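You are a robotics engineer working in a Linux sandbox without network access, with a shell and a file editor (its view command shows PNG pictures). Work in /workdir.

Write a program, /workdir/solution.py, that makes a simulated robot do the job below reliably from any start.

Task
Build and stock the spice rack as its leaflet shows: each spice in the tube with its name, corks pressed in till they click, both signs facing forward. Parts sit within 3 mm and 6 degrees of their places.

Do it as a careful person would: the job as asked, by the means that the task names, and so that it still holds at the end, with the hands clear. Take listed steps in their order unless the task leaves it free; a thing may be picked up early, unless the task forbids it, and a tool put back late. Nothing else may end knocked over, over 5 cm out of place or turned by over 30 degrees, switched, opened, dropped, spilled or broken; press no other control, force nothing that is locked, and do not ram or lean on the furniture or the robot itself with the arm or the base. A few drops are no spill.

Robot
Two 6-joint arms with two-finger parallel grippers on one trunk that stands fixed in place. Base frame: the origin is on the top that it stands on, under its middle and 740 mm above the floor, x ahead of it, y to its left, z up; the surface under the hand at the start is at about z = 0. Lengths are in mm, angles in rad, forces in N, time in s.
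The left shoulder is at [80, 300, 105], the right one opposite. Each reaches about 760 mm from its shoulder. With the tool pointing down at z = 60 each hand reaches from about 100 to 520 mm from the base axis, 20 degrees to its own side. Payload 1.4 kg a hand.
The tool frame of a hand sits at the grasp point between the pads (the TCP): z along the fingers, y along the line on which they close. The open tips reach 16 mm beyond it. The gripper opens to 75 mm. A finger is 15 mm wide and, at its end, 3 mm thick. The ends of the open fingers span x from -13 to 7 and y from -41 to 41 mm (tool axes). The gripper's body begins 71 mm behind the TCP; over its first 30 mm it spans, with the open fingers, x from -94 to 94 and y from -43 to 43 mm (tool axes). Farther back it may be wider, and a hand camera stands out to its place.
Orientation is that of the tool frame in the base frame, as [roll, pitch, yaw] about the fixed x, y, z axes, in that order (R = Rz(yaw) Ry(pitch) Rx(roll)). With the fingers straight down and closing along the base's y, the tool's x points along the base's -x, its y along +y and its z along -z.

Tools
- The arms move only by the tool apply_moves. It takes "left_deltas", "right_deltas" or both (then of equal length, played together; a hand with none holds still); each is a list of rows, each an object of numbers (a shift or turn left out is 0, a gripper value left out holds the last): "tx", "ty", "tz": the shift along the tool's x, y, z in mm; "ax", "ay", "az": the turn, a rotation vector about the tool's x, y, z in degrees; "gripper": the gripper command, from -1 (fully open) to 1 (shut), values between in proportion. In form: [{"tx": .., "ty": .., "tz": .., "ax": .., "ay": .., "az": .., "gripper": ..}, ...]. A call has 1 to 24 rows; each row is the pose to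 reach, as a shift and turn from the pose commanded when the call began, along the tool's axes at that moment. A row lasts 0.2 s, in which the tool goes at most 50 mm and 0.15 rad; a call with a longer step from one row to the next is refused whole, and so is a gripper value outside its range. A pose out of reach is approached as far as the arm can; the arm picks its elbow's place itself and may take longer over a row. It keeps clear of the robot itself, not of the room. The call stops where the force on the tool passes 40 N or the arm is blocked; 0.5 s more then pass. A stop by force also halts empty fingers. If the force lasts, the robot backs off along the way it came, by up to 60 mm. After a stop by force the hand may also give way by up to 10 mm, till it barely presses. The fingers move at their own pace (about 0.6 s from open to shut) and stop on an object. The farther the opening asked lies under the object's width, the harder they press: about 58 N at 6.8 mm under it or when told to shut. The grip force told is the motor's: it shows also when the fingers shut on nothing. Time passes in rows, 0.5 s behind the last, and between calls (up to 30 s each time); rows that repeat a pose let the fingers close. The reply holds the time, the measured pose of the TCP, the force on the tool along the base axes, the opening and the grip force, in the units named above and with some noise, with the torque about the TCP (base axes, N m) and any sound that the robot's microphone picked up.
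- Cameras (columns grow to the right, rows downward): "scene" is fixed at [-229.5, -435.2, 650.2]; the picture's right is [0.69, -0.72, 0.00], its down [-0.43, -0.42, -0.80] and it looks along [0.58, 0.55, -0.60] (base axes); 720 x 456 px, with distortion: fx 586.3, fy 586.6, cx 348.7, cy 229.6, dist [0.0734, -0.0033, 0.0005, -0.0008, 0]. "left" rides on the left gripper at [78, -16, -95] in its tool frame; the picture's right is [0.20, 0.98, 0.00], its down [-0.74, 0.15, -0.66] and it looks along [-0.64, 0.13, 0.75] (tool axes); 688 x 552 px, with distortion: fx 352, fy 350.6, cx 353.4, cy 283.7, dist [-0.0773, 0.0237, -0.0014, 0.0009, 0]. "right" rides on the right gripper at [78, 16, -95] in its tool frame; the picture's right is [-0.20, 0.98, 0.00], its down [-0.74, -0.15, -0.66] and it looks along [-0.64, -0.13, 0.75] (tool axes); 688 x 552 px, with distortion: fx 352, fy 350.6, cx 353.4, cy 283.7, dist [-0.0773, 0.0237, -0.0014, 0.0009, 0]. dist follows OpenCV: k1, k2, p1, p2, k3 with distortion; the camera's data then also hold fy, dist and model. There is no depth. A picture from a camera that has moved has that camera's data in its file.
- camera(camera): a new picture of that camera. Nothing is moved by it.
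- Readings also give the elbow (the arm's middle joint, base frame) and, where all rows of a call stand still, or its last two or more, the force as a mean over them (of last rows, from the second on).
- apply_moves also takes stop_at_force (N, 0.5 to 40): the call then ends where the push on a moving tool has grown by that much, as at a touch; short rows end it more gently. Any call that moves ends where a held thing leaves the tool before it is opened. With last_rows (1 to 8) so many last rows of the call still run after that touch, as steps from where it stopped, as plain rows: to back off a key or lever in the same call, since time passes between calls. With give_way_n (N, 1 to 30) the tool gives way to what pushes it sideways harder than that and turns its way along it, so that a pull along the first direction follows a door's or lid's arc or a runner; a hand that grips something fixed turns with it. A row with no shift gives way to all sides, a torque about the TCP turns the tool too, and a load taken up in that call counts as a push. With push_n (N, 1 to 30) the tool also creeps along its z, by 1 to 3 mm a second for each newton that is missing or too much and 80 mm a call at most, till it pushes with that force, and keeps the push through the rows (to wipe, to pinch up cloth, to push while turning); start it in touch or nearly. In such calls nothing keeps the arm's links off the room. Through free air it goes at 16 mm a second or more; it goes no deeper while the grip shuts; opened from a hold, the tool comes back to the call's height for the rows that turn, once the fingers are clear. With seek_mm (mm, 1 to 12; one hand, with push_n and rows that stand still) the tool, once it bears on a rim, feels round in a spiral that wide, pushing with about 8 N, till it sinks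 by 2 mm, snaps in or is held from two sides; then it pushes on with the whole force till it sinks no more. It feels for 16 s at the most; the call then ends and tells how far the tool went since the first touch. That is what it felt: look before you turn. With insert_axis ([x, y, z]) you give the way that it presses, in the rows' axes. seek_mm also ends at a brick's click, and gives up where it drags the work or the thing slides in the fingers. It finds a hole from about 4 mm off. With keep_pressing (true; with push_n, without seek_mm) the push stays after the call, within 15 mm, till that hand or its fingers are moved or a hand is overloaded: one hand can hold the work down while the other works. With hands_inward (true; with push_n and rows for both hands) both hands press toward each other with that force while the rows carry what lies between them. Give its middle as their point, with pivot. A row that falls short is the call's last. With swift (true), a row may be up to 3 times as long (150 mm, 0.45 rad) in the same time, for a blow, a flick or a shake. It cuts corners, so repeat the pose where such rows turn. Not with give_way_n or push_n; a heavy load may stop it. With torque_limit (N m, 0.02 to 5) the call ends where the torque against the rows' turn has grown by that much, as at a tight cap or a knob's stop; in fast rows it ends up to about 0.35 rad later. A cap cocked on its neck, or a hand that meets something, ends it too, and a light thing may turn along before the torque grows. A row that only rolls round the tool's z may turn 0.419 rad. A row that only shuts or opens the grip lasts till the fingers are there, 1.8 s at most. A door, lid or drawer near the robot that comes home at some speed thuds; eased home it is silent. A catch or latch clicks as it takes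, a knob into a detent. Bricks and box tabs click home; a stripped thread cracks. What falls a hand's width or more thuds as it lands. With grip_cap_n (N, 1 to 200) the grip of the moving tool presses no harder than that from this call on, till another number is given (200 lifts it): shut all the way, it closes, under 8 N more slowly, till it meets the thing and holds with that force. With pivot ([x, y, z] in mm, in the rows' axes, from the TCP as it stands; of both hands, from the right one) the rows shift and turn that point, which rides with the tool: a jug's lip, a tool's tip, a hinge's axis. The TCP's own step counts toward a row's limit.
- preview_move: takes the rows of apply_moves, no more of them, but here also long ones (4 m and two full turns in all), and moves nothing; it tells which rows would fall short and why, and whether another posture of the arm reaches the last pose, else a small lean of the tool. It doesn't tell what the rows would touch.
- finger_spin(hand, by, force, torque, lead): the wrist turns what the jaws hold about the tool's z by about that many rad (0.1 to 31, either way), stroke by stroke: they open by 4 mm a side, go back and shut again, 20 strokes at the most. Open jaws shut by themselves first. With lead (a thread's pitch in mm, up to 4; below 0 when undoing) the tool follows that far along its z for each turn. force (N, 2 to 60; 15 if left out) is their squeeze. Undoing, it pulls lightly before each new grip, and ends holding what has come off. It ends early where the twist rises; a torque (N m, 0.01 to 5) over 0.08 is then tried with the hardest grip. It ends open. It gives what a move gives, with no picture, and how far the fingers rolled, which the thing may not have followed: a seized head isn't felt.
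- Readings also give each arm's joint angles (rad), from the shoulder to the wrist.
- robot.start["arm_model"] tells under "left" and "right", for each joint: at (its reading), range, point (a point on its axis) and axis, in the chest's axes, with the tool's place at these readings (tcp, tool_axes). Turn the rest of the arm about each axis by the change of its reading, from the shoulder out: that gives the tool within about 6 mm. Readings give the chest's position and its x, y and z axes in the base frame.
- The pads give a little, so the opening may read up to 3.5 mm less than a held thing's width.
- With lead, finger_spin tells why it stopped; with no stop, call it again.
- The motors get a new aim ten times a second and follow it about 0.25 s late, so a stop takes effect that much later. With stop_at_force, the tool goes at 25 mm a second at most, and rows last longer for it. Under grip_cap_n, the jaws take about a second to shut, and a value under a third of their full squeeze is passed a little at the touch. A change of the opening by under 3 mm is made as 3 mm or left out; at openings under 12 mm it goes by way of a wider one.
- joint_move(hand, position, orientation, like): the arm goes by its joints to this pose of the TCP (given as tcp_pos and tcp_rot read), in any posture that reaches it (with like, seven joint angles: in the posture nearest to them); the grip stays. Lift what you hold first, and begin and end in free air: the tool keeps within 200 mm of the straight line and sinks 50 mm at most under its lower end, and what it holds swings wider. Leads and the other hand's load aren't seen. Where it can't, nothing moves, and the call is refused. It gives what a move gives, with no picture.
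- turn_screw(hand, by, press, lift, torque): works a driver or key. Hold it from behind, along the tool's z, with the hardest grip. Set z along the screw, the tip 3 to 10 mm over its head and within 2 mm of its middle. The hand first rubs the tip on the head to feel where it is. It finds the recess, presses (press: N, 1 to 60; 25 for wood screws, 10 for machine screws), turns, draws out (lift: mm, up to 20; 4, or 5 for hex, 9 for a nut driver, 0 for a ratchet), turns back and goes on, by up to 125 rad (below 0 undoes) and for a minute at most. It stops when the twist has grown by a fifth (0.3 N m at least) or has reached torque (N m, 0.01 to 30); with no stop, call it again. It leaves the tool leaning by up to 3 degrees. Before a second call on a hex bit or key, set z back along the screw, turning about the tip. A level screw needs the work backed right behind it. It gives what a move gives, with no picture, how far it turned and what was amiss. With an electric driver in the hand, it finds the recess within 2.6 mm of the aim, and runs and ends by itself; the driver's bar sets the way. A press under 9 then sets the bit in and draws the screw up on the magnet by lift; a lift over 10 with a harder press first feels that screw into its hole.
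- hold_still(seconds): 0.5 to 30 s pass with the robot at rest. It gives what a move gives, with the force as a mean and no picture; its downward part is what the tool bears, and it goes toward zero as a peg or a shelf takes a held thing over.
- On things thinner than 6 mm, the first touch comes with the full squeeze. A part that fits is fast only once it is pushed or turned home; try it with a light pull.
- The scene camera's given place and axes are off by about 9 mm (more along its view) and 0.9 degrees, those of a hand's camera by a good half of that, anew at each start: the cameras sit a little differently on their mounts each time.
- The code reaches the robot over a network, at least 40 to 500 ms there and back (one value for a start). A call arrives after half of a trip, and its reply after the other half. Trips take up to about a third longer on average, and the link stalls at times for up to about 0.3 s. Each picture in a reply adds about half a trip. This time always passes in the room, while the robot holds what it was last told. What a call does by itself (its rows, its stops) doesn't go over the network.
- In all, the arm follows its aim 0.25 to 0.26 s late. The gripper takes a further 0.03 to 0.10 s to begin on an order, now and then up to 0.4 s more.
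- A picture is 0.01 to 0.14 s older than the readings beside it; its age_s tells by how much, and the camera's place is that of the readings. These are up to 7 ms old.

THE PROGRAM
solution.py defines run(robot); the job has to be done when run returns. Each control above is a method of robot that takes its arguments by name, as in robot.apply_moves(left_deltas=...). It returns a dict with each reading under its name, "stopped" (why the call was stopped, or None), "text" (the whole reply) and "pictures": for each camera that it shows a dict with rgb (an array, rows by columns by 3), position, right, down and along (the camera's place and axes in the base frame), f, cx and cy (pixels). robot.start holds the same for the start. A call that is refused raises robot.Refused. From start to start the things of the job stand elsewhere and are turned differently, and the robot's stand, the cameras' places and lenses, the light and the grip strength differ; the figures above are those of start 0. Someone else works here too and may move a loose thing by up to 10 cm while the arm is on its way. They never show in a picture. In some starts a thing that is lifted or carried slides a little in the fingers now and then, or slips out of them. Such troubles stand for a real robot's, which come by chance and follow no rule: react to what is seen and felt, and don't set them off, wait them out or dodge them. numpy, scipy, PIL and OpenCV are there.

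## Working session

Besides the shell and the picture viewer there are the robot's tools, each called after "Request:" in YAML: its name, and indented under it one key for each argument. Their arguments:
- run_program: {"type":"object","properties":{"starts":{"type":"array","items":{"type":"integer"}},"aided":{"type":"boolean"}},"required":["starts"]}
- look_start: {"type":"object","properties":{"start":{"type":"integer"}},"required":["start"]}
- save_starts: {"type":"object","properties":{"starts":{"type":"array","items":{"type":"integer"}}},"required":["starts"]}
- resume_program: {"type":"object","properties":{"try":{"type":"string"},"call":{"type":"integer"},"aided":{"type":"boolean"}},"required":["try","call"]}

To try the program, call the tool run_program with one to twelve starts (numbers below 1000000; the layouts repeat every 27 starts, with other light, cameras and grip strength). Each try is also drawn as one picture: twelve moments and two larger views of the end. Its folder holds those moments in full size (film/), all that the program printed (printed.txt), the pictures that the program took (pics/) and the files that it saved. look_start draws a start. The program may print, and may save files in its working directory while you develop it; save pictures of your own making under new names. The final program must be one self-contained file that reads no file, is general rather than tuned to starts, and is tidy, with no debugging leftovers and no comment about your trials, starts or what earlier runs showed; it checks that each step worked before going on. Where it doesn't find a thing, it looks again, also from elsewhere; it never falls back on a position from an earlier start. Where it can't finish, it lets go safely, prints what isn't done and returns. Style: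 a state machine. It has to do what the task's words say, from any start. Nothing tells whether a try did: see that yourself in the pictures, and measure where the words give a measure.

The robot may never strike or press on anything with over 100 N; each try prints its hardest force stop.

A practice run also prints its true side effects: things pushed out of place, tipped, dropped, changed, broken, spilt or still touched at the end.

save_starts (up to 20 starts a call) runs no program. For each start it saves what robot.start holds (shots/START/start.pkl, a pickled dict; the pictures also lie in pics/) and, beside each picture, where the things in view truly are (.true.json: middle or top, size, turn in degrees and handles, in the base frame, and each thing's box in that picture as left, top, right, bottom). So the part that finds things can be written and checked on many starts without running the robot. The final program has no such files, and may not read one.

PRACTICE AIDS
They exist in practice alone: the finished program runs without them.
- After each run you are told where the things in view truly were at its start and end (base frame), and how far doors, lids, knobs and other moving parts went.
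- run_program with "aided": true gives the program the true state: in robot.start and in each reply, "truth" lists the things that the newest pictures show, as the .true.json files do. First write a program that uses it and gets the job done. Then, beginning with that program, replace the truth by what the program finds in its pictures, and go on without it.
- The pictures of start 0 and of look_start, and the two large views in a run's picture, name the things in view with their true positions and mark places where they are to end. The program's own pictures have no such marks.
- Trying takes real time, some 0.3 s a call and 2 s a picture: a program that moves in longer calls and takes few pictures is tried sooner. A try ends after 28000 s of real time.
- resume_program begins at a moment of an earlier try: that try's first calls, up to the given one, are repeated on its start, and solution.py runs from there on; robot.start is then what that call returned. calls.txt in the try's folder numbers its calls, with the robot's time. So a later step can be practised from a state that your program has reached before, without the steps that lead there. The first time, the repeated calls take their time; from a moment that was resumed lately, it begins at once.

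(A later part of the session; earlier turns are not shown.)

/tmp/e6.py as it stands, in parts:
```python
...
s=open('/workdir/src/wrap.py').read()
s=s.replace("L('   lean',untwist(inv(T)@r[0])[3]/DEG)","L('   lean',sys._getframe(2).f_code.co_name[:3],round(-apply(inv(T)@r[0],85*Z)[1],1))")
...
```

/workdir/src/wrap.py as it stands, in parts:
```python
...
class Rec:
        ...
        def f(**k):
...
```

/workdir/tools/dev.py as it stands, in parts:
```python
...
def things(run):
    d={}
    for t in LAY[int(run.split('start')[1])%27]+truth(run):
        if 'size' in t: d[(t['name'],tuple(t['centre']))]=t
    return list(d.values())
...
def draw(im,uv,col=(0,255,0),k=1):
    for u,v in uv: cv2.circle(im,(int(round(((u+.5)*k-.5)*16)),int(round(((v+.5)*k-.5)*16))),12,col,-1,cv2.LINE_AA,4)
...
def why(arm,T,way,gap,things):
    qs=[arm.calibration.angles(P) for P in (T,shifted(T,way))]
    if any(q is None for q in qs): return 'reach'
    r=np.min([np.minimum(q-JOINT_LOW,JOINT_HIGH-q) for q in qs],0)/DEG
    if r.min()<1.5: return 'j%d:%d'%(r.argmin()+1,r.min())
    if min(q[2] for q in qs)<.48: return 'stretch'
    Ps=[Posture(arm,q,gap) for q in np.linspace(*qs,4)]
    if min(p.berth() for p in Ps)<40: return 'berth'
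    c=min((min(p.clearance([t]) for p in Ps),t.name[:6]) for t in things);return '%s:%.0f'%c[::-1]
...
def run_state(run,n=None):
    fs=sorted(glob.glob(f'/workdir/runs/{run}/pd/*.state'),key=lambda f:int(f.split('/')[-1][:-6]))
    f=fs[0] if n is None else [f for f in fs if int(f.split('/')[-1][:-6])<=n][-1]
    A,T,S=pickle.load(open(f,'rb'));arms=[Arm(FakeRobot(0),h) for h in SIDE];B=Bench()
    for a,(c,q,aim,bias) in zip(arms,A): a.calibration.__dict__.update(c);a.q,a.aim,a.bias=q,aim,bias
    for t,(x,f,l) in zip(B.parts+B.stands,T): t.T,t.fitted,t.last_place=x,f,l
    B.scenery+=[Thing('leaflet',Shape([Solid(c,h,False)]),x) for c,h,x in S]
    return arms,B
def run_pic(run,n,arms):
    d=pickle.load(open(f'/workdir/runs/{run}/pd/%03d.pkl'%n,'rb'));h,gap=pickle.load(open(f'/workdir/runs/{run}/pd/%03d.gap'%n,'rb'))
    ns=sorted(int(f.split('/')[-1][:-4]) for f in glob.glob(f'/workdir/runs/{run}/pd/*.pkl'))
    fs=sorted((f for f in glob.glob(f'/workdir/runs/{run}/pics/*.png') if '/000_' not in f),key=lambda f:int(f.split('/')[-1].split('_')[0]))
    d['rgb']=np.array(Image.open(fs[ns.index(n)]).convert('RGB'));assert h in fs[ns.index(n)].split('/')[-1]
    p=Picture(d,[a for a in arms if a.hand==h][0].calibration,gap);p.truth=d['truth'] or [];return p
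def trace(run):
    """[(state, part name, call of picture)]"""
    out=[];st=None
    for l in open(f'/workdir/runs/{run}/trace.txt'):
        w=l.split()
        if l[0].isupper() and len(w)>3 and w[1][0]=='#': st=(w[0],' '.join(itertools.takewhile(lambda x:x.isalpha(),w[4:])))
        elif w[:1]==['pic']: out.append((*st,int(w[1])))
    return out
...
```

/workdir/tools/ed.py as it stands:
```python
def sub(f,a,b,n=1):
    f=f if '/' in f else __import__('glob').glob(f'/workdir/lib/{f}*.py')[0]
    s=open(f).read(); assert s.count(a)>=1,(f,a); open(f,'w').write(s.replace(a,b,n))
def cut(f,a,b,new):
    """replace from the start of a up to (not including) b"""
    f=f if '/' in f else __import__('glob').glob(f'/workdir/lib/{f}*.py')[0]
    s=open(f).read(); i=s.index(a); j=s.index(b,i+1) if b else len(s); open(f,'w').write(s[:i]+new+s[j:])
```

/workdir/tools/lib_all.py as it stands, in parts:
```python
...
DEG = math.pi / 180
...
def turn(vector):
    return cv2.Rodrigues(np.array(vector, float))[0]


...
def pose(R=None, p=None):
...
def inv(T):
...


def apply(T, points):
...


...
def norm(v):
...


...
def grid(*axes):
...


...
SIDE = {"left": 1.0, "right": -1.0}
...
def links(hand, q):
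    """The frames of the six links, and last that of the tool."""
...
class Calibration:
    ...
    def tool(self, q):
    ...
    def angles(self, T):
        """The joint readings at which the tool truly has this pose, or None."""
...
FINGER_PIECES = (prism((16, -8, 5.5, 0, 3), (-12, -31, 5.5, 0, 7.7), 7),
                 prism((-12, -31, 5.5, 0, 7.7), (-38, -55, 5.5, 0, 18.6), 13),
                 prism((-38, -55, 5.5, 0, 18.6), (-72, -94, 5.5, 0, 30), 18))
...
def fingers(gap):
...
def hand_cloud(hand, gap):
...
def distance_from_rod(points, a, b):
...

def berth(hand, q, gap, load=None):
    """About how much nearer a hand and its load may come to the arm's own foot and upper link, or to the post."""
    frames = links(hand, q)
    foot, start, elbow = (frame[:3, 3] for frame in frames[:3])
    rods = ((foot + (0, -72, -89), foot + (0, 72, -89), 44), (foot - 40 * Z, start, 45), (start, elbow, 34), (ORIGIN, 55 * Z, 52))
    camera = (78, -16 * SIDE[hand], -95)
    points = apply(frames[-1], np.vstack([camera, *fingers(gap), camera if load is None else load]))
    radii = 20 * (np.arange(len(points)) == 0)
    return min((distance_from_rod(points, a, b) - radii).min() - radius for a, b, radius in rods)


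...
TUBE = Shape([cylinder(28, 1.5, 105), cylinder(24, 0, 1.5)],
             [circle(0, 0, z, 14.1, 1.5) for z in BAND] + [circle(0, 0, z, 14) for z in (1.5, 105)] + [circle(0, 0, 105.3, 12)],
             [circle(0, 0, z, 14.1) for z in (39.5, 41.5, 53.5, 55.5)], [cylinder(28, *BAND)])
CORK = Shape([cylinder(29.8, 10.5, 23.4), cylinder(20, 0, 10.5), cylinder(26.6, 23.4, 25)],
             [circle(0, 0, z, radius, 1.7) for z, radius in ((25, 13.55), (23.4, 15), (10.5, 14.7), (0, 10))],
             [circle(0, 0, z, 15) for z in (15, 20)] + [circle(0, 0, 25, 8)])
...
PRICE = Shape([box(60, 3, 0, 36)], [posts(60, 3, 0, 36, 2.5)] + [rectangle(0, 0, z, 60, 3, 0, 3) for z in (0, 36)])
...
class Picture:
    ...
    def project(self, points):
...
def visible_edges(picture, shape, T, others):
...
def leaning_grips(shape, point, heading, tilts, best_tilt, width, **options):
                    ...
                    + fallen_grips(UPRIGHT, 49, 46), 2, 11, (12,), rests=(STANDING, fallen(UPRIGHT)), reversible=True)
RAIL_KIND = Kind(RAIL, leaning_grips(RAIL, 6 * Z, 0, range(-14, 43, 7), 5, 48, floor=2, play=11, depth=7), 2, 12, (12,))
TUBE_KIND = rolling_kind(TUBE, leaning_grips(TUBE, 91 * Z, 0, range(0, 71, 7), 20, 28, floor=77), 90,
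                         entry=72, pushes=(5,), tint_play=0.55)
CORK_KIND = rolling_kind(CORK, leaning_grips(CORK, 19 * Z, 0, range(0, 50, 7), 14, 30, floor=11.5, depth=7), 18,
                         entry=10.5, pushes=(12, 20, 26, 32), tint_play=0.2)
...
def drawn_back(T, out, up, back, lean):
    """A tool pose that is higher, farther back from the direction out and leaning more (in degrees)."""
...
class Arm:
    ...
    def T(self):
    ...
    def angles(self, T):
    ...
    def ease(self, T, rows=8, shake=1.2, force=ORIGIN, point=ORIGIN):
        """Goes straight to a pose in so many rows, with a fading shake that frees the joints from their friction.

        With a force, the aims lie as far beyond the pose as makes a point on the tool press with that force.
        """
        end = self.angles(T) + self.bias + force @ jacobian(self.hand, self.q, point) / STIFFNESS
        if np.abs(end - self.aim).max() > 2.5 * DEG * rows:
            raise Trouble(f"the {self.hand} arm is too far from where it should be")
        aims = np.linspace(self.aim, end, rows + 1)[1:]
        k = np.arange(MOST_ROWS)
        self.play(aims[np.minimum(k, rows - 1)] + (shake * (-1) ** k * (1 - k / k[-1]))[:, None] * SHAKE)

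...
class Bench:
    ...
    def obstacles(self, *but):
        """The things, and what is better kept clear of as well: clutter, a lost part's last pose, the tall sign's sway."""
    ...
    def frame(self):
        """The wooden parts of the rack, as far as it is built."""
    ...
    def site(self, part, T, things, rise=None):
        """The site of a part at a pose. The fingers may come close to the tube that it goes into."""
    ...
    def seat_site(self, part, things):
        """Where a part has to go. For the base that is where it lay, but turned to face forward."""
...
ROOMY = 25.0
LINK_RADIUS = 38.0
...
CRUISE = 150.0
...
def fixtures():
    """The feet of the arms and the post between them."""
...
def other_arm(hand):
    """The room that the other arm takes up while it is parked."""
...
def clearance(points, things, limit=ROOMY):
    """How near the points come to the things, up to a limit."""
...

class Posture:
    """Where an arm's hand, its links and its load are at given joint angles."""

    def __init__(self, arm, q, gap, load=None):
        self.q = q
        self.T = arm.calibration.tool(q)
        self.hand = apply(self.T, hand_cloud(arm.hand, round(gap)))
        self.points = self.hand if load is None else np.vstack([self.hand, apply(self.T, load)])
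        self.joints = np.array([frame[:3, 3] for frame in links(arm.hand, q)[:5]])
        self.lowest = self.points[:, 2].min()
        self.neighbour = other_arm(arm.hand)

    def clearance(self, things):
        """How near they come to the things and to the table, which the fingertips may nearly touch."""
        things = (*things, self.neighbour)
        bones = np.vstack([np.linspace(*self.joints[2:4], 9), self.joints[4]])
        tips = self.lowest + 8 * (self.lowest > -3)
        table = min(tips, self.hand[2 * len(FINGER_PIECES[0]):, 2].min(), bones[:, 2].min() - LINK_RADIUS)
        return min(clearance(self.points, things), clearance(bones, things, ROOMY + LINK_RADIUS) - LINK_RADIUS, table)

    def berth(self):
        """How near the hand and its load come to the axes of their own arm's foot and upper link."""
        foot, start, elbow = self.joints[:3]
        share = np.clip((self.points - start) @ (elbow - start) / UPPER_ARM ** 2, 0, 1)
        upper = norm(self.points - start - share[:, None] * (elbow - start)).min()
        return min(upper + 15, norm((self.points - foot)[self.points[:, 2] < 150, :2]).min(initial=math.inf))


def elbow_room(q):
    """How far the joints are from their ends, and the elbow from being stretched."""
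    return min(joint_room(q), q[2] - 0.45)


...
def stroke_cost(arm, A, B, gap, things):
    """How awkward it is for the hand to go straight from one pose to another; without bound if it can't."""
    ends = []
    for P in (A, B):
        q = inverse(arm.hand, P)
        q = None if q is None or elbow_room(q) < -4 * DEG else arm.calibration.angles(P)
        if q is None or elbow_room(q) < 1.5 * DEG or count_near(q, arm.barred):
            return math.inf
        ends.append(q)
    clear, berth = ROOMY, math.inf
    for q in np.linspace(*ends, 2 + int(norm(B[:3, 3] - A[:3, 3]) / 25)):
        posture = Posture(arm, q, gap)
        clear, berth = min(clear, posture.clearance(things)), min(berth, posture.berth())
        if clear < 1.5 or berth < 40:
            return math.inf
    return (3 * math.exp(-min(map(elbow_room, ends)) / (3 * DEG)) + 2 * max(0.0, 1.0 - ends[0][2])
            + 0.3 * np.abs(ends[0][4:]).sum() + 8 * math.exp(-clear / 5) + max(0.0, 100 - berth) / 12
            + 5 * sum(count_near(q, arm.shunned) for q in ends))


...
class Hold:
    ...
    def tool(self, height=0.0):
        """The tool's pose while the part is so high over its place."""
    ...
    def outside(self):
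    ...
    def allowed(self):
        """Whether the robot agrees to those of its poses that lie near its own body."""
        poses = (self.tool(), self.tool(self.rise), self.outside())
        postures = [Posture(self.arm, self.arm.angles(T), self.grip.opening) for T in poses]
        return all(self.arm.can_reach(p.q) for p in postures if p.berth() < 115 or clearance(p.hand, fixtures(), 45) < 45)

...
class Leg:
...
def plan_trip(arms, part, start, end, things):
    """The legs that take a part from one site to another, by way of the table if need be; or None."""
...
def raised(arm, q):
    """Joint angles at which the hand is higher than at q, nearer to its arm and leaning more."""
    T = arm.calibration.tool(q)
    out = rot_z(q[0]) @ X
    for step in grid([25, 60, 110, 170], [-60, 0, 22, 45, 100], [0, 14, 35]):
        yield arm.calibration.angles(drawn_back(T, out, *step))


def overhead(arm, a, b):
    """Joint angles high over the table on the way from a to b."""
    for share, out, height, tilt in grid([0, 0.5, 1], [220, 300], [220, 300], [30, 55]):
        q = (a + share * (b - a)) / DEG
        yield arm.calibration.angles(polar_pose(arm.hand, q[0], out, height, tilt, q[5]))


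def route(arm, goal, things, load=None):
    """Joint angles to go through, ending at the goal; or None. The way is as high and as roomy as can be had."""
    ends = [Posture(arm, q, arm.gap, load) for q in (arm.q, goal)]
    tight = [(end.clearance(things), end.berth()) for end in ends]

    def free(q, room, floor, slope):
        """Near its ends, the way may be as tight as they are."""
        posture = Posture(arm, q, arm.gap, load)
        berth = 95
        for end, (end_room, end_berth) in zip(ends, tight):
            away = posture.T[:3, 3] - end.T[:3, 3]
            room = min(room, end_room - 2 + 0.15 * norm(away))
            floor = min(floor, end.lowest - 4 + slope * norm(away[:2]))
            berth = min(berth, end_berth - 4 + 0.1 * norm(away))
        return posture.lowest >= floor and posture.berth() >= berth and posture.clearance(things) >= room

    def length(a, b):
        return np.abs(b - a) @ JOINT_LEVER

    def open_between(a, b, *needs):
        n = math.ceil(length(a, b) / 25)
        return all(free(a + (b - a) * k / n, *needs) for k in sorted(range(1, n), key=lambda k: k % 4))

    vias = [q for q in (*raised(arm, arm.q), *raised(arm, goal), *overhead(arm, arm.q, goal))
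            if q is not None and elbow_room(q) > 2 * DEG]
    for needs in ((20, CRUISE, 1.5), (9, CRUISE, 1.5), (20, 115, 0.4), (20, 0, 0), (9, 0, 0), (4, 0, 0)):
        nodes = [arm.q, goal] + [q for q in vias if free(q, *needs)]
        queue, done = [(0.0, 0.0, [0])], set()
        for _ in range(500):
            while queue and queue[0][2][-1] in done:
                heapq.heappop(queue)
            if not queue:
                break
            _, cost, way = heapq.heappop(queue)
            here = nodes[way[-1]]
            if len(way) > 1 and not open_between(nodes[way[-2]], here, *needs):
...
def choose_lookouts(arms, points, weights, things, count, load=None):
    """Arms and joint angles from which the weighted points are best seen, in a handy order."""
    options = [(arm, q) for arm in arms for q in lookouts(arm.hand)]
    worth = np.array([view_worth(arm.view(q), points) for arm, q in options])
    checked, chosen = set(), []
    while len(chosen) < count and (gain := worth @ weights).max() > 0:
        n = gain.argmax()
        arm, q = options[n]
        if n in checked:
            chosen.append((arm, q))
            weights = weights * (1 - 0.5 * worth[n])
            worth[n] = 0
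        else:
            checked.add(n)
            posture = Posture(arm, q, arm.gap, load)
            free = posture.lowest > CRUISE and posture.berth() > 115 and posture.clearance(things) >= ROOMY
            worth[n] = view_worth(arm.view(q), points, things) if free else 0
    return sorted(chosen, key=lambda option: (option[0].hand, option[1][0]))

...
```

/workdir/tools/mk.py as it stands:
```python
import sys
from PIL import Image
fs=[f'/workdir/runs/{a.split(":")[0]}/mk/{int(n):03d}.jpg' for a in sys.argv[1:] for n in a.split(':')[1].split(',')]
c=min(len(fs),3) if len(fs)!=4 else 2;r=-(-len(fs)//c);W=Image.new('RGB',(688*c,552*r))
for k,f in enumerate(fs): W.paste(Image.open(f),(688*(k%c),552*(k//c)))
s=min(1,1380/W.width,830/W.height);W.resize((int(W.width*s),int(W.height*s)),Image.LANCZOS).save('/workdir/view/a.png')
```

View /workdir/view/a.png

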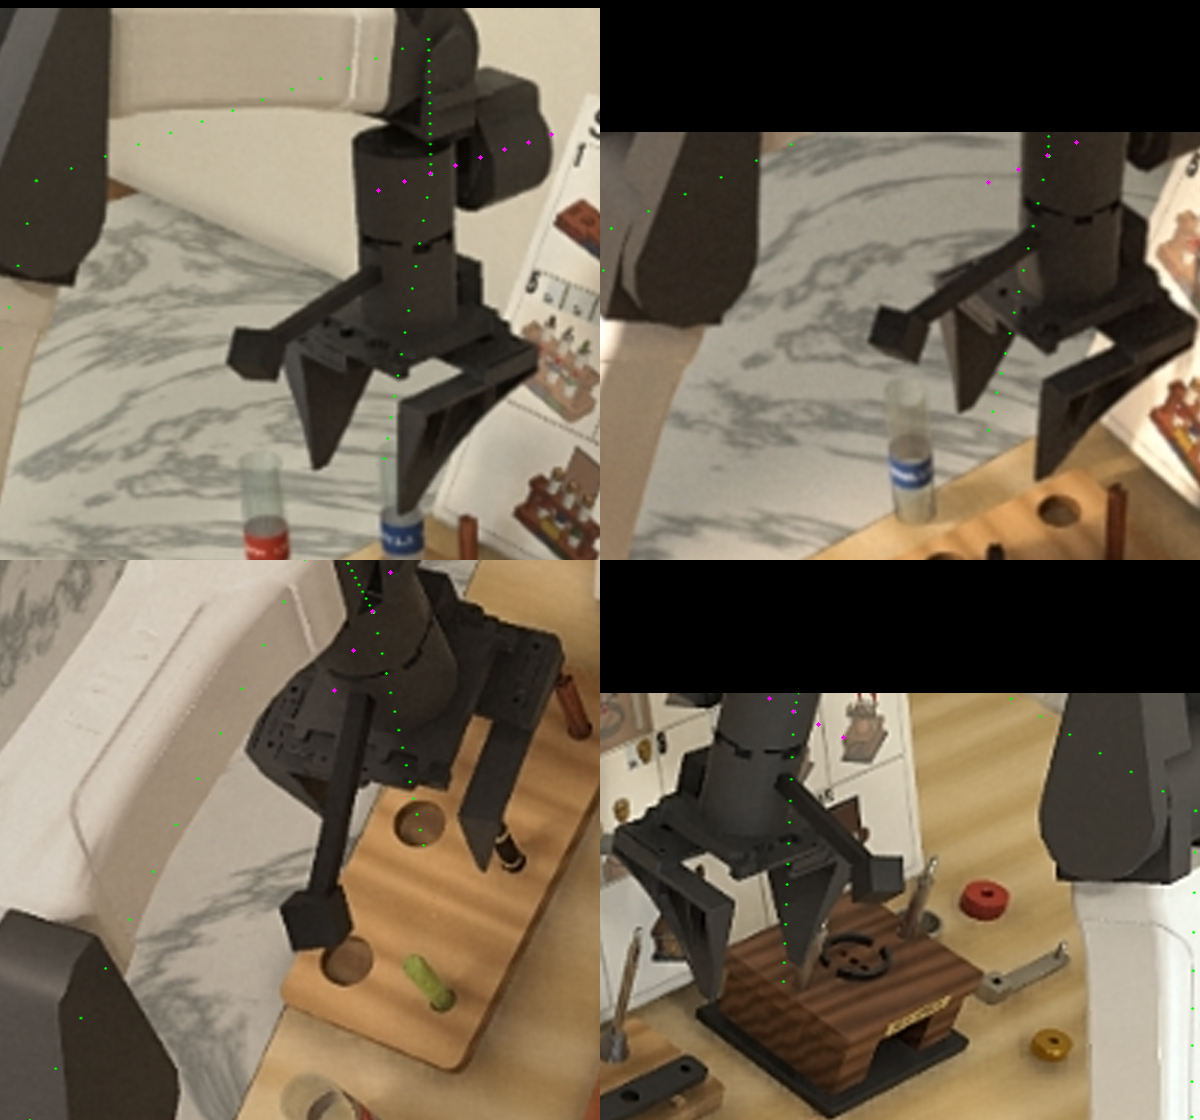

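```bash
cd /workdir; sed -n '369,425p' runs/024_start77/trace.txt | grep -E "pic|lag|plan" | tr '\n' ' '; tools/py - <<'E'
from dev import *
run='024_start77';arms,B=run_state(run,445)
for st,nm,n in trace(run):
    if 448<n<500 and st in('AIM','PRESS'):
        p=run_pic(run,n,arms);P=Posture(arms[0],p.q,28)
        print(n,np.degrees(p.q).round(1).tolist(),P.T[:3,3].round(1),[(t.name,round(clearance(P.hand,[t]))) for t in B.things() if clearance(P.hand,[t])<25])
print([ (t['name'],t['centre']) for t in p.truth if norm(np.array(t['centre'])-P.T[:3,3])<150])
arms,B=run_state(run,632);ims=[]
for n in (634,636,638):
    p=run_pic(run,n,arms);im=p.rgb.copy();s=B.parts[-2]
    draw(im,p.project(apply(s.T,visible_edges(p,PRICE,s.T,B.things(s))[:,:3])));ims.append(im[::-1,::-1])
Image.fromarray(np.hstack(ims)).resize((1548,414)).save('/workdir/view/a.png')
E
```

```text
   pic 451    pic 455    plan cork of the green tube l7(0.0,0.9) cpu79    pic 463    plan cork of the green tube l7(0.0,1.0) cpu80    pic 471    pic 475    plan cork of the green tube l8(0.0,1.1) cpu81    pic 483    pic 487 451 [-1.8, 10.8, 84.9, 74.9, 2.9, 47.3] [389.8 314.7 154.5] [('green tube', 23), ('cork of the blue tube', 24)]
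455 [-1.8, 11.7, 84.1, 75.2, 2.9, 47.1] [392.3 314.3 153.1] [('green tube', 21), ('cork of the blue tube', 24)]
463 [-2.0, 11.6, 84.0, 77.3, 4.1, 61.3] [392.5 316.1 154. ] [('green tube', 22)]
471 [0.2, 13.0, 82.3, 73.5, -1.5, 5.0] [392.4 310.5 154. ] [('green tube', 22)]
475 [0.7, 12.4, 83.4, 72.5, -1.7, 4.8] [392.4 313.4 152.8] [('green tube', 21), ('cork of the blue tube', 22)]
483 [3.5, 11.7, 84.1, 77.5, -9.6, -66.2] [394.8 308.8 153.4] [('green tube', 22)]
487 [3.7, 12.7, 85.2, 76.1, -10.3, -66.8] [397.5 311.7 142.5] [('green tube', 11), ('cork of the blue tube', 23)]
[('rack base', [398.0, 364.0, 11.0]), ('top rail', [399.0, 363.0, 76.0]), ('rack upright', [392.0, 274.0, 46.0]), ('red-labelled tube', [402.0, 415.0, 63.0]), ('long cinnamon bark', [402.0, 415.0, 54.0]), ('blue-labelled tube', [398.0, 363.0, 63.0]), ('vanilla pod bundle', [397.0, 363.0, 56.0]), ('green-labelled tube', [395.0, 313.0, 63.0]), ('lemongrass stalk', [397.0, 309.0, 56.0]), ('cork stopper', [398.0, 363.0, 117.0]), ('cork stopper', [402.0, 415.0, 117.0]), ('cork stopper', [397.0, 311.0, 128.0])]
```

View /workdir/view/a.png

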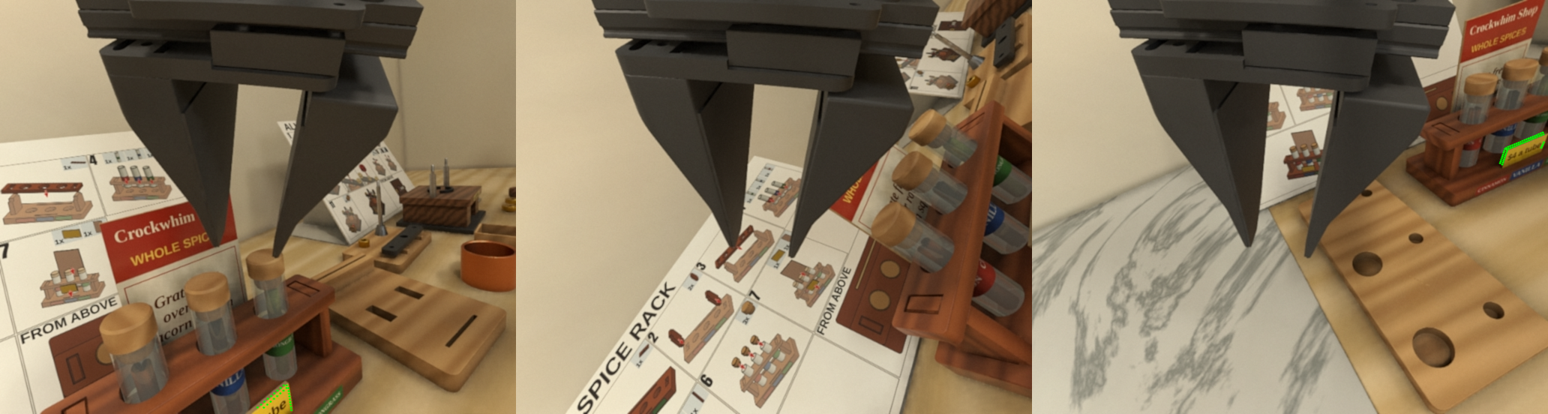

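```bash
cd /workdir; python tools/mk.py 024_start77:455,487; ls runs/024_start77/film;  tools/py - <<'E'
from dev import *
run='024_start77';arms,B=run_state(run,445)
for t in B.scenery[3:]: 
    c=apply(t.T,t.shape.cloud);print(t.name,c.min(0).round(),c.max(0).round(),t.T[:3,2])
p=run_pic(run,455,arms);F=links('left',p.q)
print([f[:3,3].round().tolist() for f in F],apply(F[4],[-90,0,0]))
print([(t['name'],t['centre'],t.get('size')) for t in run_pic(run,634,arms).truth if 'leaf' in t['name']])
E
```

```text
00_0s.png
01_56s.png
02_116s.png
03_225s.png
04_368s.png
05_584s.png
06_813s.png
07_1070s.png
08_1323s.png
09_1635s.png
10_2013s.png
11_2374s.png
leaflet [498. 529.  -6.] [676. 733. 285.] [0.51 0.   0.86]
leaflet [ 501. -406.   -6.] [681.  41. 285.] [0.51 0.   0.86]
leaflet [485. 336.  -6.] [675. 649. 284.] [ 0.51 -0.02  0.86]
[[60.0, 300.0, 105.0], [80.0, 299.0, 105.0], [134.0, 298.0, 363.0], [383.0, 290.0, 398.0], [395.0, 289.0, 325.0], [395.0, 289.0, 325.0], [392.0, 313.0, 155.0]] [483.76 286.44 339.29]
[]
```

View /workdir/view/a.png

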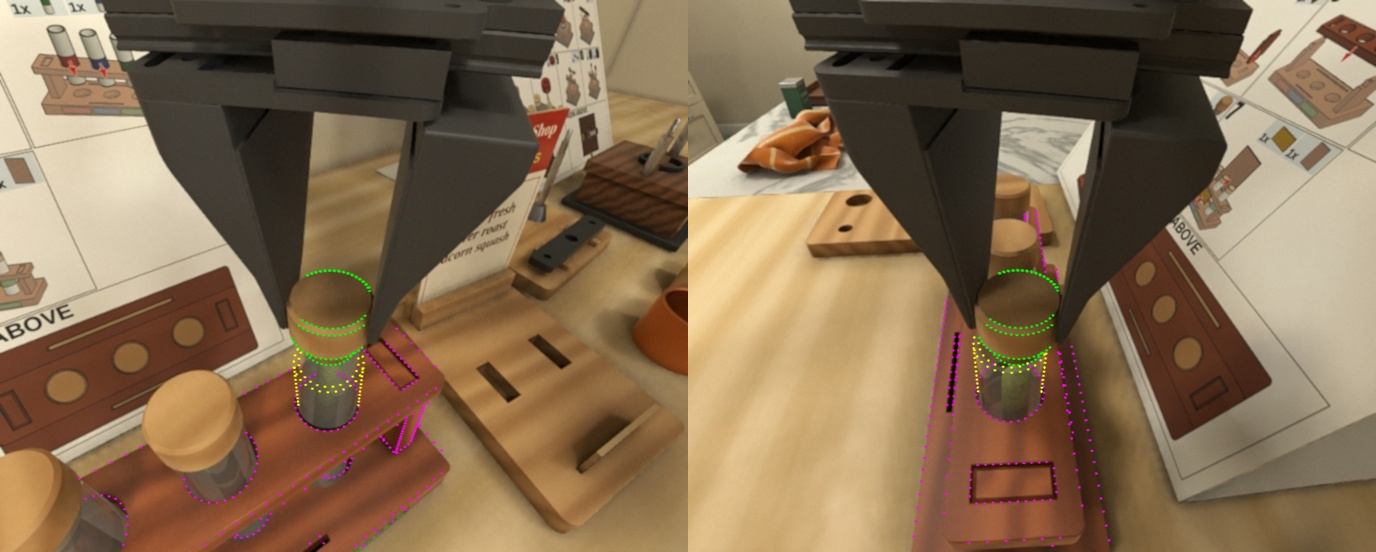

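```bash
cd /workdir; tools/py - <<'E'
from dev import *
a=[Image.open(f'/workdir/runs/024_start77/film/{n}.png') for n in ('08_1323s','09_1635s')]
W=Image.new('RGB',(1280,400));W.paste(a[0],(0,0));W.paste(a[1],(640,0));W.save('/workdir/view/a.png')
run='024_start77';arms,B=run_state(run,445);print(np.degrees(arms[0].bias))
for n in (380,400,420,445,500,520):
    arms,B=run_state(run,n);print(n,np.degrees(arms[0].bias).round(2))
E
sed -n '448,470p' runs/024_start77/calls.txt | tr '\n' ';'; grep -n -B14 -A2 "in the left arm's way" runs/024_start73/trace.txt | grep -v "   pic" | cut -c1-150 | head -40
```

```text
[ 0.02 -0.3  -0.06 -0.03 -0.16 -0.02]
380 [ 0.07 -0.1  -0.04 -0.06 -0.02  0.05]
400 [ 0.01 -0.05  0.09 -0.21  0.    0.1 ]
420 [ 0.01 -0.05  0.09 -0.21  0.    0.1 ]
445 [ 0.02 -0.3  -0.06 -0.03 -0.16 -0.02]
500 [ 0.13  0.05 -0.37  0.14 -0.1   0.06]
520 [ 0.13  0.05 -0.37  0.14 -0.1   0.06]
448 1356.2 s camera;449 1362.0 s apply_moves;450 1363.4 s apply_moves;451 1363.5 s camera;452 1369.3 s apply_moves;453 1374.7 s apply_moves;454 1380.2 s apply_moves;455 1380.3 s camera;456 1386.1 s apply_moves;457 1391.5 s apply_moves;458 1397.0 s apply_moves;459 1397.8 s apply_moves;460 1398.8 s apply_moves;461 1400.5 s apply_moves;462 1402.4 s apply_moves;463 1402.5 s camera;464 1408.5 s apply_moves;465 1413.9 s apply_moves;466 1419.4 s apply_moves;467 1420.2 s apply_moves;468 1421.2 s apply_moves;469 1422.7 s apply_moves;470 1426.2 s apply_moves;13-    spot         sup 0.81 n 290 [-1.2  0.2 -0.3 -0.2  0.7 -0.3] w2.5
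14-GRASP #75 t184 r346 rack base
16-    spot         sup 0.80 n 236 [ 0.   0.3  0.5 -0.   0.2 -0. ] w1.5
17-   gap 23.5
19-    look_at_grip sup 0.80 n 244 [0.2 0.1 0.7 0.1 0.4 0.1] w2.5
20-CARRY #84 t205 r356 rack base
21-REPLAN #84 t205 r356 rack base
22-   plan rack base l1(0.0,0.5)|l0(0.6,0.3) cpu48
23-CARRY #84 t205 r357 rack base
24-SET_DOWN #85 t212 r361 rack base
26-    look_at_grip sup 0.83 n 244 [ 0.  -0.   0.1 -0.   0.1 -0. ] w2.5
27:  TROUBLE something is in the left arm's way
28-RECOVER #89 t229 r370 rack base
29-   gap 23.5
30-REPLAN #92 t233 r372 rack base
31-   plan rack base l1(0.0,0.5)|l0(0.6,0.3) cpu48
32-CARRY #92 t233 r373 rack base
33-SET_DOWN #94 t243 r377 rack base
35-    look_at_grip sup 0.83 n 245 [-0.3 -0.1  0.1 -0.3  1.1  0. ] w2.5
36:  TROUBLE something is in the left arm's way
37-RECOVER #98 t260 r386 rack base
38-   gap 23.5
39-   follow lag [-0.2  0.9  1.6 -0.2 -1.5 -0.3]
40-REPLAN #101 t264 r388 rack base
41-   plan rack base l3(0.0,5.1)|l8(1.2,0.3) cpu49
42-CARRY #101 t264 r388 rack base
43-SET_DOWN #102 t267 r389 rack base
45-    look_at_grip sup 0.83 n 245 [ 0.   0.  -0.   0.3  0.1 -0.1] w2.5
46:  TROUBLE something is in the left arm's way
47-RECOVER #106 t284 r398 rack base
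48-   gap 23.5
49-REPLAN #109 t288 r399 rack base
50-   plan rack base l3(0.0,0.6)|l0(0.7,0.3) cpu50
51-CARRY #109 t288 r400 rack base
52-SET_DOWN #110 t291 r401 rack base
54-    look_at_grip sup 0.81 n 245 [-0.   0.1 -0.   0.3  0.2 -0. ] w2.5
55:  TROUBLE something is in the left arm's way
56-RECOVER #114 t308 r409 rack base
57-   gap 23.5
```

View /workdir/view/a.png

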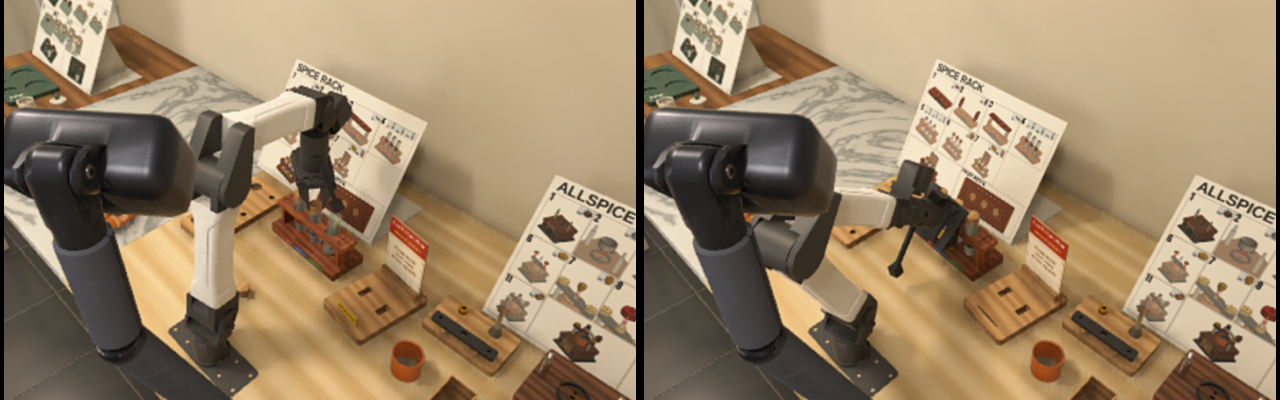

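```bash
cd /workdir; sed -n '352,368p' runs/024_start77/trace.txt | cut -c1-150;  sed -n '414,432p' runs/024_start77/trace.txt | cut -c1-150; tools/py - <<'E'
from dev import *
for run,rg in (('024_start77',(440,500)),('024_start73',(70,135))):
  arms,B=run_state(run,rg[0]+5)
  for st,nm,n in trace(run):
    if rg[0]<n<rg[1] and st!='SURVEY':
        p=run_pic(run,n,arms);T=arms[0].calibration.tool(p.q)
        print(st,n,np.degrees(p.q).round(1).tolist(),T[:3,3].round(1),[(t['centre'],t['tilt']) for t in p.truth if norm(np.array(t['centre'])-T[:3,3])<45 and t['name'] in('cork stopper','rack base')])
E
```

```text
   heard 429 snap 26
   pressed [-3.  -0.7 -1.4  0.1 -0.6  0.2]
RELEASE #430 t1328 r922 cork of the blue tube
CHECK #432 t1331 r923 cork of the blue tube
   pic 433
    locate_holder sup 0.61 n 180 [-0.2 -1.2  0.1  0.1 -0.1 -0.2] w2.5
    judge:cork of the blue tube sup 0.75 n 153 [-0.2  0.3 -0.1 -1.3 -0.3  0. ] w1
   plan cork of the green tube l7(0.9,0.9) cpu78
REACH #436 t1331 r927 cork of the green tube [190.1 368.9  -0.2]
   pic 439
    spot         sup 0.72 n 147 [-0.3  0.9  2.1 -0.   0.1  0. ] w2.5
GRASP #439 t1337 r930 cork of the green tube
   pic 444
    spot         sup 0.80 n 151 [ 0.1 -0.1  0.3 -0.1  0.1  0. ] w1.5
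   gap 28.1
   pic 448
    look_at_grip sup 0.84 n  91 [-0.8  0.5  0.5 -0.1  0.2 -0. ] w2.5
   plan cork of the green tube l8(0.0,1.1) cpu81
CARRY #481 t1463 r1025 cork of the green tube
AIM #482 t1467 r1028 cork of the green tube 0
   pic 483
    look_at_grip sup 0.78 n  92 [-0.1 -0.   0.2 -0.1 -0.   0. ] w2.5
    locate_holder sup 0.59 n 186 [ 0.3 -1.   0.8  0.1  0.2 -0.1] w2.5
    tube_sway    sup 0.57 n  50 [-0.   0.2  0.  -1.1 -0.1  0. ] w0.5
   sway [ 2.3  0.1 -0. ]
   pic 487
    look_at_grip sup 0.78 n  90 [ 0.   0.  -0.  -0.  -0.1  0. ] w2.5
    locate_holder sup 0.71 n 185 [ 0.1 -0.2  0.6  0.   0.5 -0.4] w2.5
    tube_sway    sup 0.68 n  44 [-0.1  0.   0.   0.  -0.4  0. ] w0.5
   sway [ 0.   0.9 -0. ]
   sink 4.5 True [-0.7  0.8  4.7 -0.   0.  -0.1] [0. 0.]
   sink -2 True [-0.   0.7  0.2  0.2 -0.5 -0.2] [0. 0.]
   heard 495 snap 26
   pressed [-2.1 -0.4 -2.4 -1.1  0.3 -0.1]
RELEASE #496 t1533 r1073 cork of the green tube
CHECK #498 t1537 r1074 cork of the green tube
GRASP 444 [33.6, -26.7, 146.0, 52.5, -6.9, -40.3] [189.6 366.4  30.2] [([190.0, 367.0, 13.0], 0)]
GRASP 448 [33.9, -28.1, 142.3, 57.6, -7.0, -40.1] [189.  367.1  49.5] [([190.0, 366.0, 32.0], 1)]
AIM 451 [-1.8, 10.8, 84.9, 74.9, 2.9, 47.3] [389.8 314.7 154.5] [([390.0, 312.0, 140.0], 2)]
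AIM 455 [-1.8, 11.7, 84.1, 75.2, 2.9, 47.1] [392.3 314.3 153.1] [([393.0, 310.0, 140.0], 2)]
AIM 463 [-2.0, 11.6, 84.0, 77.3, 4.1, 61.3] [392.5 316.1 154. ] [([392.0, 313.0, 140.0], 1)]
AIM 471 [0.2, 13.0, 82.3, 73.5, -1.5, 5.0] [392.4 310.5 154. ] [([393.0, 307.0, 139.0], 1)]
AIM 475 [0.7, 12.4, 83.4, 72.5, -1.7, 4.8] [392.4 313.4 152.8] [([393.0, 310.0, 139.0], 1)]
AIM 483 [3.5, 11.7, 84.1, 77.5, -9.6, -66.2] [394.8 308.8 153.4] [([395.0, 308.0, 139.0], 1)]
AIM 487 [3.7, 12.7, 85.2, 76.1, -10.3, -66.8] [397.5 311.7 142.5] [([397.0, 311.0, 128.0], 1)]
CHECK 499 [3.1, 12.2, 79.1, 82.4, -9.9, -67.1] [392.8 306.8 171.8] []
REACH 75 [-29.1, 31.2, 76.3, 70.5, -1.6, -23.2] [383.3 109.7  71.9] []
GRASP 80 [-28.8, 33.7, 82.4, 62.6, -1.0, -22.8] [384.6 109.1  28.6] [([387.0, 83.0, 11.0], 0)]
GRASP 84 [-28.8, 33.4, 79.6, 65.7, -2.0, -22.8] [387.4 110.9  42.7] [([386.0, 85.0, 17.0], 1)]
SET_DOWN 86 [30.8, 29.9, 84.0, 64.9, 1.2, 76.8] [380.2 533.3  45.3] [([364.0, 512.0, 21.0], 2)]
SET_DOWN 95 [32.0, 17.7, 101.7, 60.7, -4.7, -81.5] [360.6 448.6  45.4] [([383.0, 458.0, 20.0], 2)]
SET_DOWN 103 [34.5, 13.8, 106.9, 58.2, -5.3, -66.6] [330.4 451.1  45. ] [([355.0, 455.0, 19.0], 2)]
SET_DOWN 111 [41.5, 12.4, 107.8, 58.0, -5.7, -62.2] [304.1 481.   48.1] [([329.0, 486.0, 22.0], 1)]
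SET_DOWN 120 [25.8, 18.3, 100.6, 58.6, 2.2, 70.1] [354.1 477.9  46.2] [([338.0, 457.0, 22.0], 2)]
REACH 132 [37.6, 12.9, 100.5, 63.9, -1.9, -97.8] [356.9 475.1  78.7] []
```

```bash
cd /workdir; sed -n '/plan price sign/,$p' runs/024_start59/trace.txt | cut -c1-150 | head -26; tools/py - <<'E'
from dev import *
run='024_start59';tr=trace(run);n=[x for x in tr if x[1]=='price sign'][-1][2]
arms,B=run_state(run,n);p=run_pic(run,n,arms);a=arms[0];a.q=p.q;a.gap=p.gap
part=B.parts[-2];things=B.obstacles(part)
legs=plan_trip(arms,part,B.site(part,part.T,things),B.seat_site(part,things),things);print(len(legs))
h=legs[0].place;load=apply(inv(h.grip.tool),PRICE.cloud);part.T=None
goal=a.angles(h.tool(h.rise))
for q in (a.q,goal):
    P=Posture(a,q,a.gap,load);print(np.degrees(q).round(),P.T[:3,3],round(P.lowest),round(P.berth()),round(berth('left',q,a.gap,load)),[(t.name,round(P.clearance([t]))) for t in B.obstacles() if P.clearance([t])<25])
    V=[v for v in raised(a,q) if v is not None and elbow_room(v)>2*DEG];print(len(V),[round(Posture(a,v,a.gap,load).clearance(B.obstacles())) for v in V],[round(Posture(a,v,a.gap,load).berth()) for v in V])
print(route(a,goal,B.obstacles(),load) is not None)
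E
```

```text
   plan price sign l49(3.1,5.2) cpu89
REACH #469 t1414 r984 price sign [311.9 168.    5.8]
   pic 472
    locate_holder sup 0.65 n 227 [-0.3 -1.7  0.3 -0.2  0.6  0.8] w2.5
   lean spo -6.7
    spot_sign    sup 0.81 n  69 [ 0.4 -0.  -0.4 -0.  -0.1 -0. ] w1
GRASP #472 t1421 r987 price sign
   pic 476
    locate_holder sup 0.78 n 159 [-3.2 -0.3  1.   0.1  0.2 -0. ] w2.5
   lean spo -1.2
    spot_sign    sup 0.89 n  67 [-0.3 -0.1  0.   0.  -0.1  0. ] w1
   gap 59.5
   pic 481
    look_at_grip sup 0.94 n  76 [ 0.4 -0.1 -0.3 -0.   0.   0.2] w2.5
CARRY #481 t1443 r996 price sign
  TROUBLE the left arm has no free way
RECOVER #481 t1443 r1042 price sign
   gap 59.5
REPLAN #484 t1477 r1056 price sign
   plan price sign l50(0.0,10.4) cpu124
CARRY #487 t1477 r1057 price sign
  TROUBLE the left arm has no free way
RECOVER #487 t1477 r1090 price sign
   gap 59.5
REPLAN #489 t1510 r1102 price sign
   plan price sign l50(0.0,15.4) cpu155
1
[-43. -22. 147.  16. -33. -32.] [300.19 167.27  58.62] 26 145 89 [('card stand', 7)]
54 [25, 25, 10, 25, 25, 25, 25, 25, 25, 12, 14, 25, 25, 25, 25, 25, 25, 25, 25, 25, 25, 25, 17, 12, 14, 25, 25, 25, 25, 25, 25, 25, 25, 25, 25, 25, 25, 18, 14, 25, 25, 25, 25, 25, 25, 25, 25, 25, 25, 25, 25, 25, 25, 25] [200, 201, 164, 143, 149, 123, 128, 103, 107, 57, 58, 199, 203, 172, 142, 146, 118, 122, 126, 100, 101, 105, 83, 57, 59, 208, 205, 195, 156, 149, 150, 138, 128, 137, 121, 107, 115, 71, 60, 219, 224, 228, 179, 175, 172, 165, 158, 152, 151, 143, 132, 121, 113, 94]
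[ 29. -36. 155.  16.  21.  21.] [294.69 382.14  61.97] 29 82 55 [('rack base', 7), ('top rail', 5), ('red tube', 18), ('blue tube', 20), ('green tube', 18), ('cork of the red tube', 21), ('cork of the green tube', 21)]
50 [-13, -13, 2, 1, 15, 20, -8, -2, -42, -6, -6, -8, 12, 7, 5, 15, 21, -3, -8, -2, -38, -43, 10, 12, 22, 22, 18, 16, 23, 21, 25, 11, -2, 24, -4, -29, 25, 25, 25, 25, 25, 25, 25, 25, 25, 25, 25, 24, 25, 25] [139, 147, 81, 88, 60, 66, 37, 43, 2, 137, 145, 142, 78, 88, 89, 57, 66, 74, 37, 43, 2, 2, 151, 145, 167, 102, 87, 109, 86, 66, 87, 73, 43, 64, 23, 2, 172, 167, 172, 134, 122, 113, 122, 108, 92, 110, 96, 69, 90, 78]
False
```

```bash
cd /workdir
tools/py - <<'E'
from ed import *
cut('80','class Posture:','def elbow_room','''class Posture:
    """Where an arm's hand, its links and its load are at given joint angles."""

    def __init__(self, arm, q, gap, load=None):
        self.q = q
        self.T = arm.calibration.tool(q)
        self.hand = apply(self.T, hand_cloud(arm.hand, round(gap)))
        self.points = self.hand if load is None else np.vstack([self.hand, apply(self.T, load)])
        self.lowest = self.points[:, 2].min()
        self.berth = berth(arm.hand, q, gap, load)
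        self.neighbour = other_arm(arm.hand)
        frames = links(arm.hand, q + arm.calibration.offsets)
        start, elbow, wrist = (frame[:3, 3] + arm.calibration.shift for frame in frames[1:4])
        motor = apply(frames[4], [[0, 0, 0], [-30, 0, 0], [-58, 0, 0]]) + arm.calibration.shift
        self.bones = np.vstack([np.linspace(start, elbow, 9)[4:], np.linspace(elbow, wrist, 9), motor])

    def clearance(self, things):
        """How near they come to the things and to the table, which the fingertips may nearly touch."""
        things = (*things, self.neighbour)
        tips = self.lowest + 8 * (self.lowest > -3)
        table = min(tips, self.hand[2 * len(FINGER_PIECES[0]):, 2].min(), self.bones[:, 2].min() - LINK_RADIUS)
        return min(clearance(self.points, things), clearance(self.bones, things, ROOMY + LINK_RADIUS) - LINK_RADIUS, table)


''')
sub('80','''    clear, berth = ROOMY, math.inf
''','''    clear, near = ROOMY, math.inf
''')
sub('80','''        clear, berth = min(clear, posture.clearance(things)), min(berth, posture.berth())
        if clear < 1.5 or berth < 40:
''','''        clear, near = min(clear, posture.clearance(things)), min(near, posture.berth)
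        if clear < 1.5 or near < -4:
''')
sub('80','max(0.0, 100 - berth) / 12','8 * math.exp(-near / 12)')
sub('80','if p.berth() < 115 or clearance(p.hand, fixtures(), 45) < 45)','if p.berth < 50)')
sub('80','tight = [(end.clearance(things), end.berth()) for end in ends]','tight = [end.clearance(things) for end in ends]')
cut('80','        berth = 95\n','    def length','''        near = 30
        for end, end_room in zip(ends, tight):
            away = posture.T[:3, 3] - end.T[:3, 3]
            room = min(room, end_room - 2 + 0.15 * norm(away))
            floor = min(floor, end.lowest - 4 + slope * norm(away[:2]))
            near = min(near, end.berth - 2 + 0.15 * norm(away))
        return posture.lowest >= floor and posture.berth >= near and posture.clearance(things) >= room

''')
sub('80','posture.berth() > 115','posture.berth > 50')
sub('80','''    for step in grid([25, 60, 110, 170], [-60, 0, 22, 45, 100], [0, 14, 35]):
        yield arm.calibration.angles(drawn_back(T, out, *step))
''','''    for step in grid([25, 60, 110, 170], [-60, 0, 22, 45, 100], [0, 14, 35]):
        yield arm.calibration.angles(drawn_back(T, out, *step))
    for back in (15, 35, 60, 100):
        yield arm.calibration.angles(T @ pose(None, -back * Z))
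''')
sub('80','''def overhead(arm, a, b):''','''def scattered(arm, q):
    """Joint angles at which the hand is anywhere near where it is at q, but no lower."""
    T, rng = arm.calibration.tool(q), np.random.default_rng(len(arm.shunned))
    for reach in np.linspace(8, 120, 60):
        shift, turning = reach * rng.uniform((-1, -1, 0), 1), reach / 300 * rng.uniform(-1, 1, 3)
        yield arm.calibration.angles(pose(turn(turning) @ T[:3, :3], T[:3, 3] + shift))


def overhead(arm, a, b):''')
cut('80','    vias = [q for q in (*raised','        queue, done','''    vias = [*raised(arm, arm.q), *raised(arm, goal), *overhead(arm, arm.q, goal)]
    for needs in ((20, CRUISE, 1.5), (9, CRUISE, 1.5), (20, 115, 0.4), (20, 0, 0), (9, 0, 0), (4, 0, 0), (3, 0, 0)):
        if needs[0] < 9:
            vias += [*scattered(arm, arm.q), *scattered(arm, goal)] * (needs[0] < 4)
        nodes = [arm.q, goal] + [q for q in vias if q is not None and elbow_room(q) > 2 * DEG and free(q, *needs)]
''')
sub('80','''        if needs[0] < 9:
            vias += [*scattered(arm, arm.q), *scattered(arm, goal)] * (needs[0] < 4)
''','''        if needs[0] < 9:
            vias += [*scattered(arm, arm.q), *scattered(arm, goal)]
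''')
sub('80','(9, 0, 0), (4, 0, 0), (3, 0, 0)):','(9, 0, 0), (4, 0, 0)):')
sub('20','''def berth(hand, q, gap, load=None):
    """About how much nearer a hand and its load may come to the arm's own foot and upper link, or to the post."""''','''def berth(hand, q, gap, load=None):
    """About how much nearer a hand and its load may come to the arm's own foot and upper link, or to the post."""''')
sub('20','''    camera = (78, -16 * SIDE[hand], -95)
    points = apply(frames[-1], np.vstack([camera, *fingers(gap), camera if load is None else load]))
    radii = 20 * (np.arange(len(points)) == 0)
    return min((distance_from_rod(points, a, b) - radii).min() - radius for a, b, radius in rods)
''','''    points = apply(frames[-1], np.vstack([(78, -16 * SIDE[hand], -95), *fingers(gap), *([] if load is None else [load])]))
    camera_radius = 20 * (np.arange(len(points)) == 0)
    return min((distance_from_rod(points, a, b) - camera_radius).min() - radius for a, b, radius in rods)
''')
sub('60','range(-14, 43, 7), 5, 48','range(-42, 43, 7), 5, 48')
sub('60','leaning_grips(TUBE, 91 * Z, 0, range(0, 71, 7)','leaning_grips(TUBE, 91 * Z, 0, range(-42, 71, 7)')
sub('60','leaning_grips(CORK, 19 * Z, 0, range(0, 50, 7)','leaning_grips(CORK, 19 * Z, 0, range(-42, 50, 7)')
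sub('70','''        aims = np.linspace(self.aim, end, rows + 1)[1:]
''','''        aims = np.linspace(self.aim, end, rows + 1)[1:]
        shake *= np.clip(berth(self.hand, end, self.gap) / 25 - 0.2, 0, 1)
''')
E
sed -i 's/p\.berth()<40/p.berth<-4/; s/min(p.berth() for p in Ps)<40/min(p.berth for p in Ps)<-4/' tools/dev.py; cat tools/plans.py; tools/py - <<'E'
from dev import *
run='024_start59';tr=trace(run);n=[x for x in tr if x[1]=='price sign'][-1][2]
arms,B=run_state(run,n);p=run_pic(run,n,arms);a=arms[0];a.q=p.q;a.gap=p.gap
part=B.parts[-2];things=B.obstacles(part)
legs=plan_trip(arms,part,B.site(part,part.T,things),B.seat_site(part,things),things);print(len(legs))
h=legs[0].place;load=apply(inv(h.grip.tool),PRICE.cloud);part.T=None
goal=a.angles(h.tool(h.rise));t=time.time()
w=route(a,goal,B.obstacles(),load);print(w and [a.calibration.tool(q)[:3,3].round().tolist() for q in w],time.time()-t)
for run,n,name in (('024_start70',440,'cork of the red tube'),('024_start63',156,'top rail')):
    arms,B=run_state(run,n);part=[p for p in B.parts if p.name==name][0];things=B.obstacles(part);t=time.time()
    legs=plan_trip(arms,part,B.site(part,part.T,things),B.seat_site(part,things),things)
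    print(name,time.time()-t,legs and [(l.pick.arm.hand,round(l.pick.cost,1),round(l.place.cost,1),np.degrees(l.pick.arm.angles(l.pick.tool())).round().tolist(),[round(berth('left',l.pick.arm.angles(T),l.pick.grip.opening)) for T in (l.pick.tool(),l.pick.outside(),l.pick.tool(l.pick.rise))]) for l in legs])
E
```

```text
from dev import *
def tl(h): return '%s%d'%(h.arm.hand[0],round(math.degrees(math.acos(-h.tool()[2,2]))))
for s in map(int,sys.argv[1:]):
    arms,P,B,tr=layout2(s);o='';t0=time.time();base=B.base
    if base.T[1,0]>0: base.T=base.T@pose(rot_z(math.pi))
    for p in B.parts[1:]:
        goal=shifted(base.T@p.seat,p.kind.drop*Z)
        if p.T is None: p.T=base.T@p.seat;continue
        for oth in (B.obstacles(p),B.things(p)):
            t1=time.time()
            a=Site(p,p.T,oth);b=Site(p,goal,[t for t in oth if t is not p.host or t.kind is not TUBE_KIND],p.kind.entry-p.kind.drop+HOVER)
            legs=plan_trip(arms,p,a,b,oth)
            if not legs: o+=' %s:NONE(%d,%d;%d,%d)'%(p.name[:5],*p.T[:2,3],*(sum(h.cost<1e9 for h in x.holds.values()) for x in (a,b)));continue
            elif len(legs)>1 or legs[0].cost>(8 if p.step==7 else 6): o+=' %s:'%p.name[:5]+'+'.join('%s(%.1f,%.1f)'%(tl(l.pick),l.pick.cost,l.place.cost) for l in legs)+'[%.0fs]'%(time.time()-t1)
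            break
        p.T=base.T@p.seat
    print(s,'%.0fs'%(time.time()-t0),o,flush=True)
1
[[344.0, 126.0, 169.0], [347.0, 412.0, 232.0], [295.0, 382.0, 172.0], [283.0, 382.0, 72.0], [295.0, 382.0, 62.0]] 10.400249242782593
cork of the red tube 24.970264196395874 [('left', np.float64(11.1), np.float64(1.6), [-10.0, 18.0, 138.0, 69.0, -18.0, 16.0], [1, 11, 0])]
top rail 0.9385690689086914 [('left', np.float64(10.3), np.float64(0.6), [-65.0, -8.0, 148.0, 58.0, -20.0, 36.0], [-2, 7, -6])]
```

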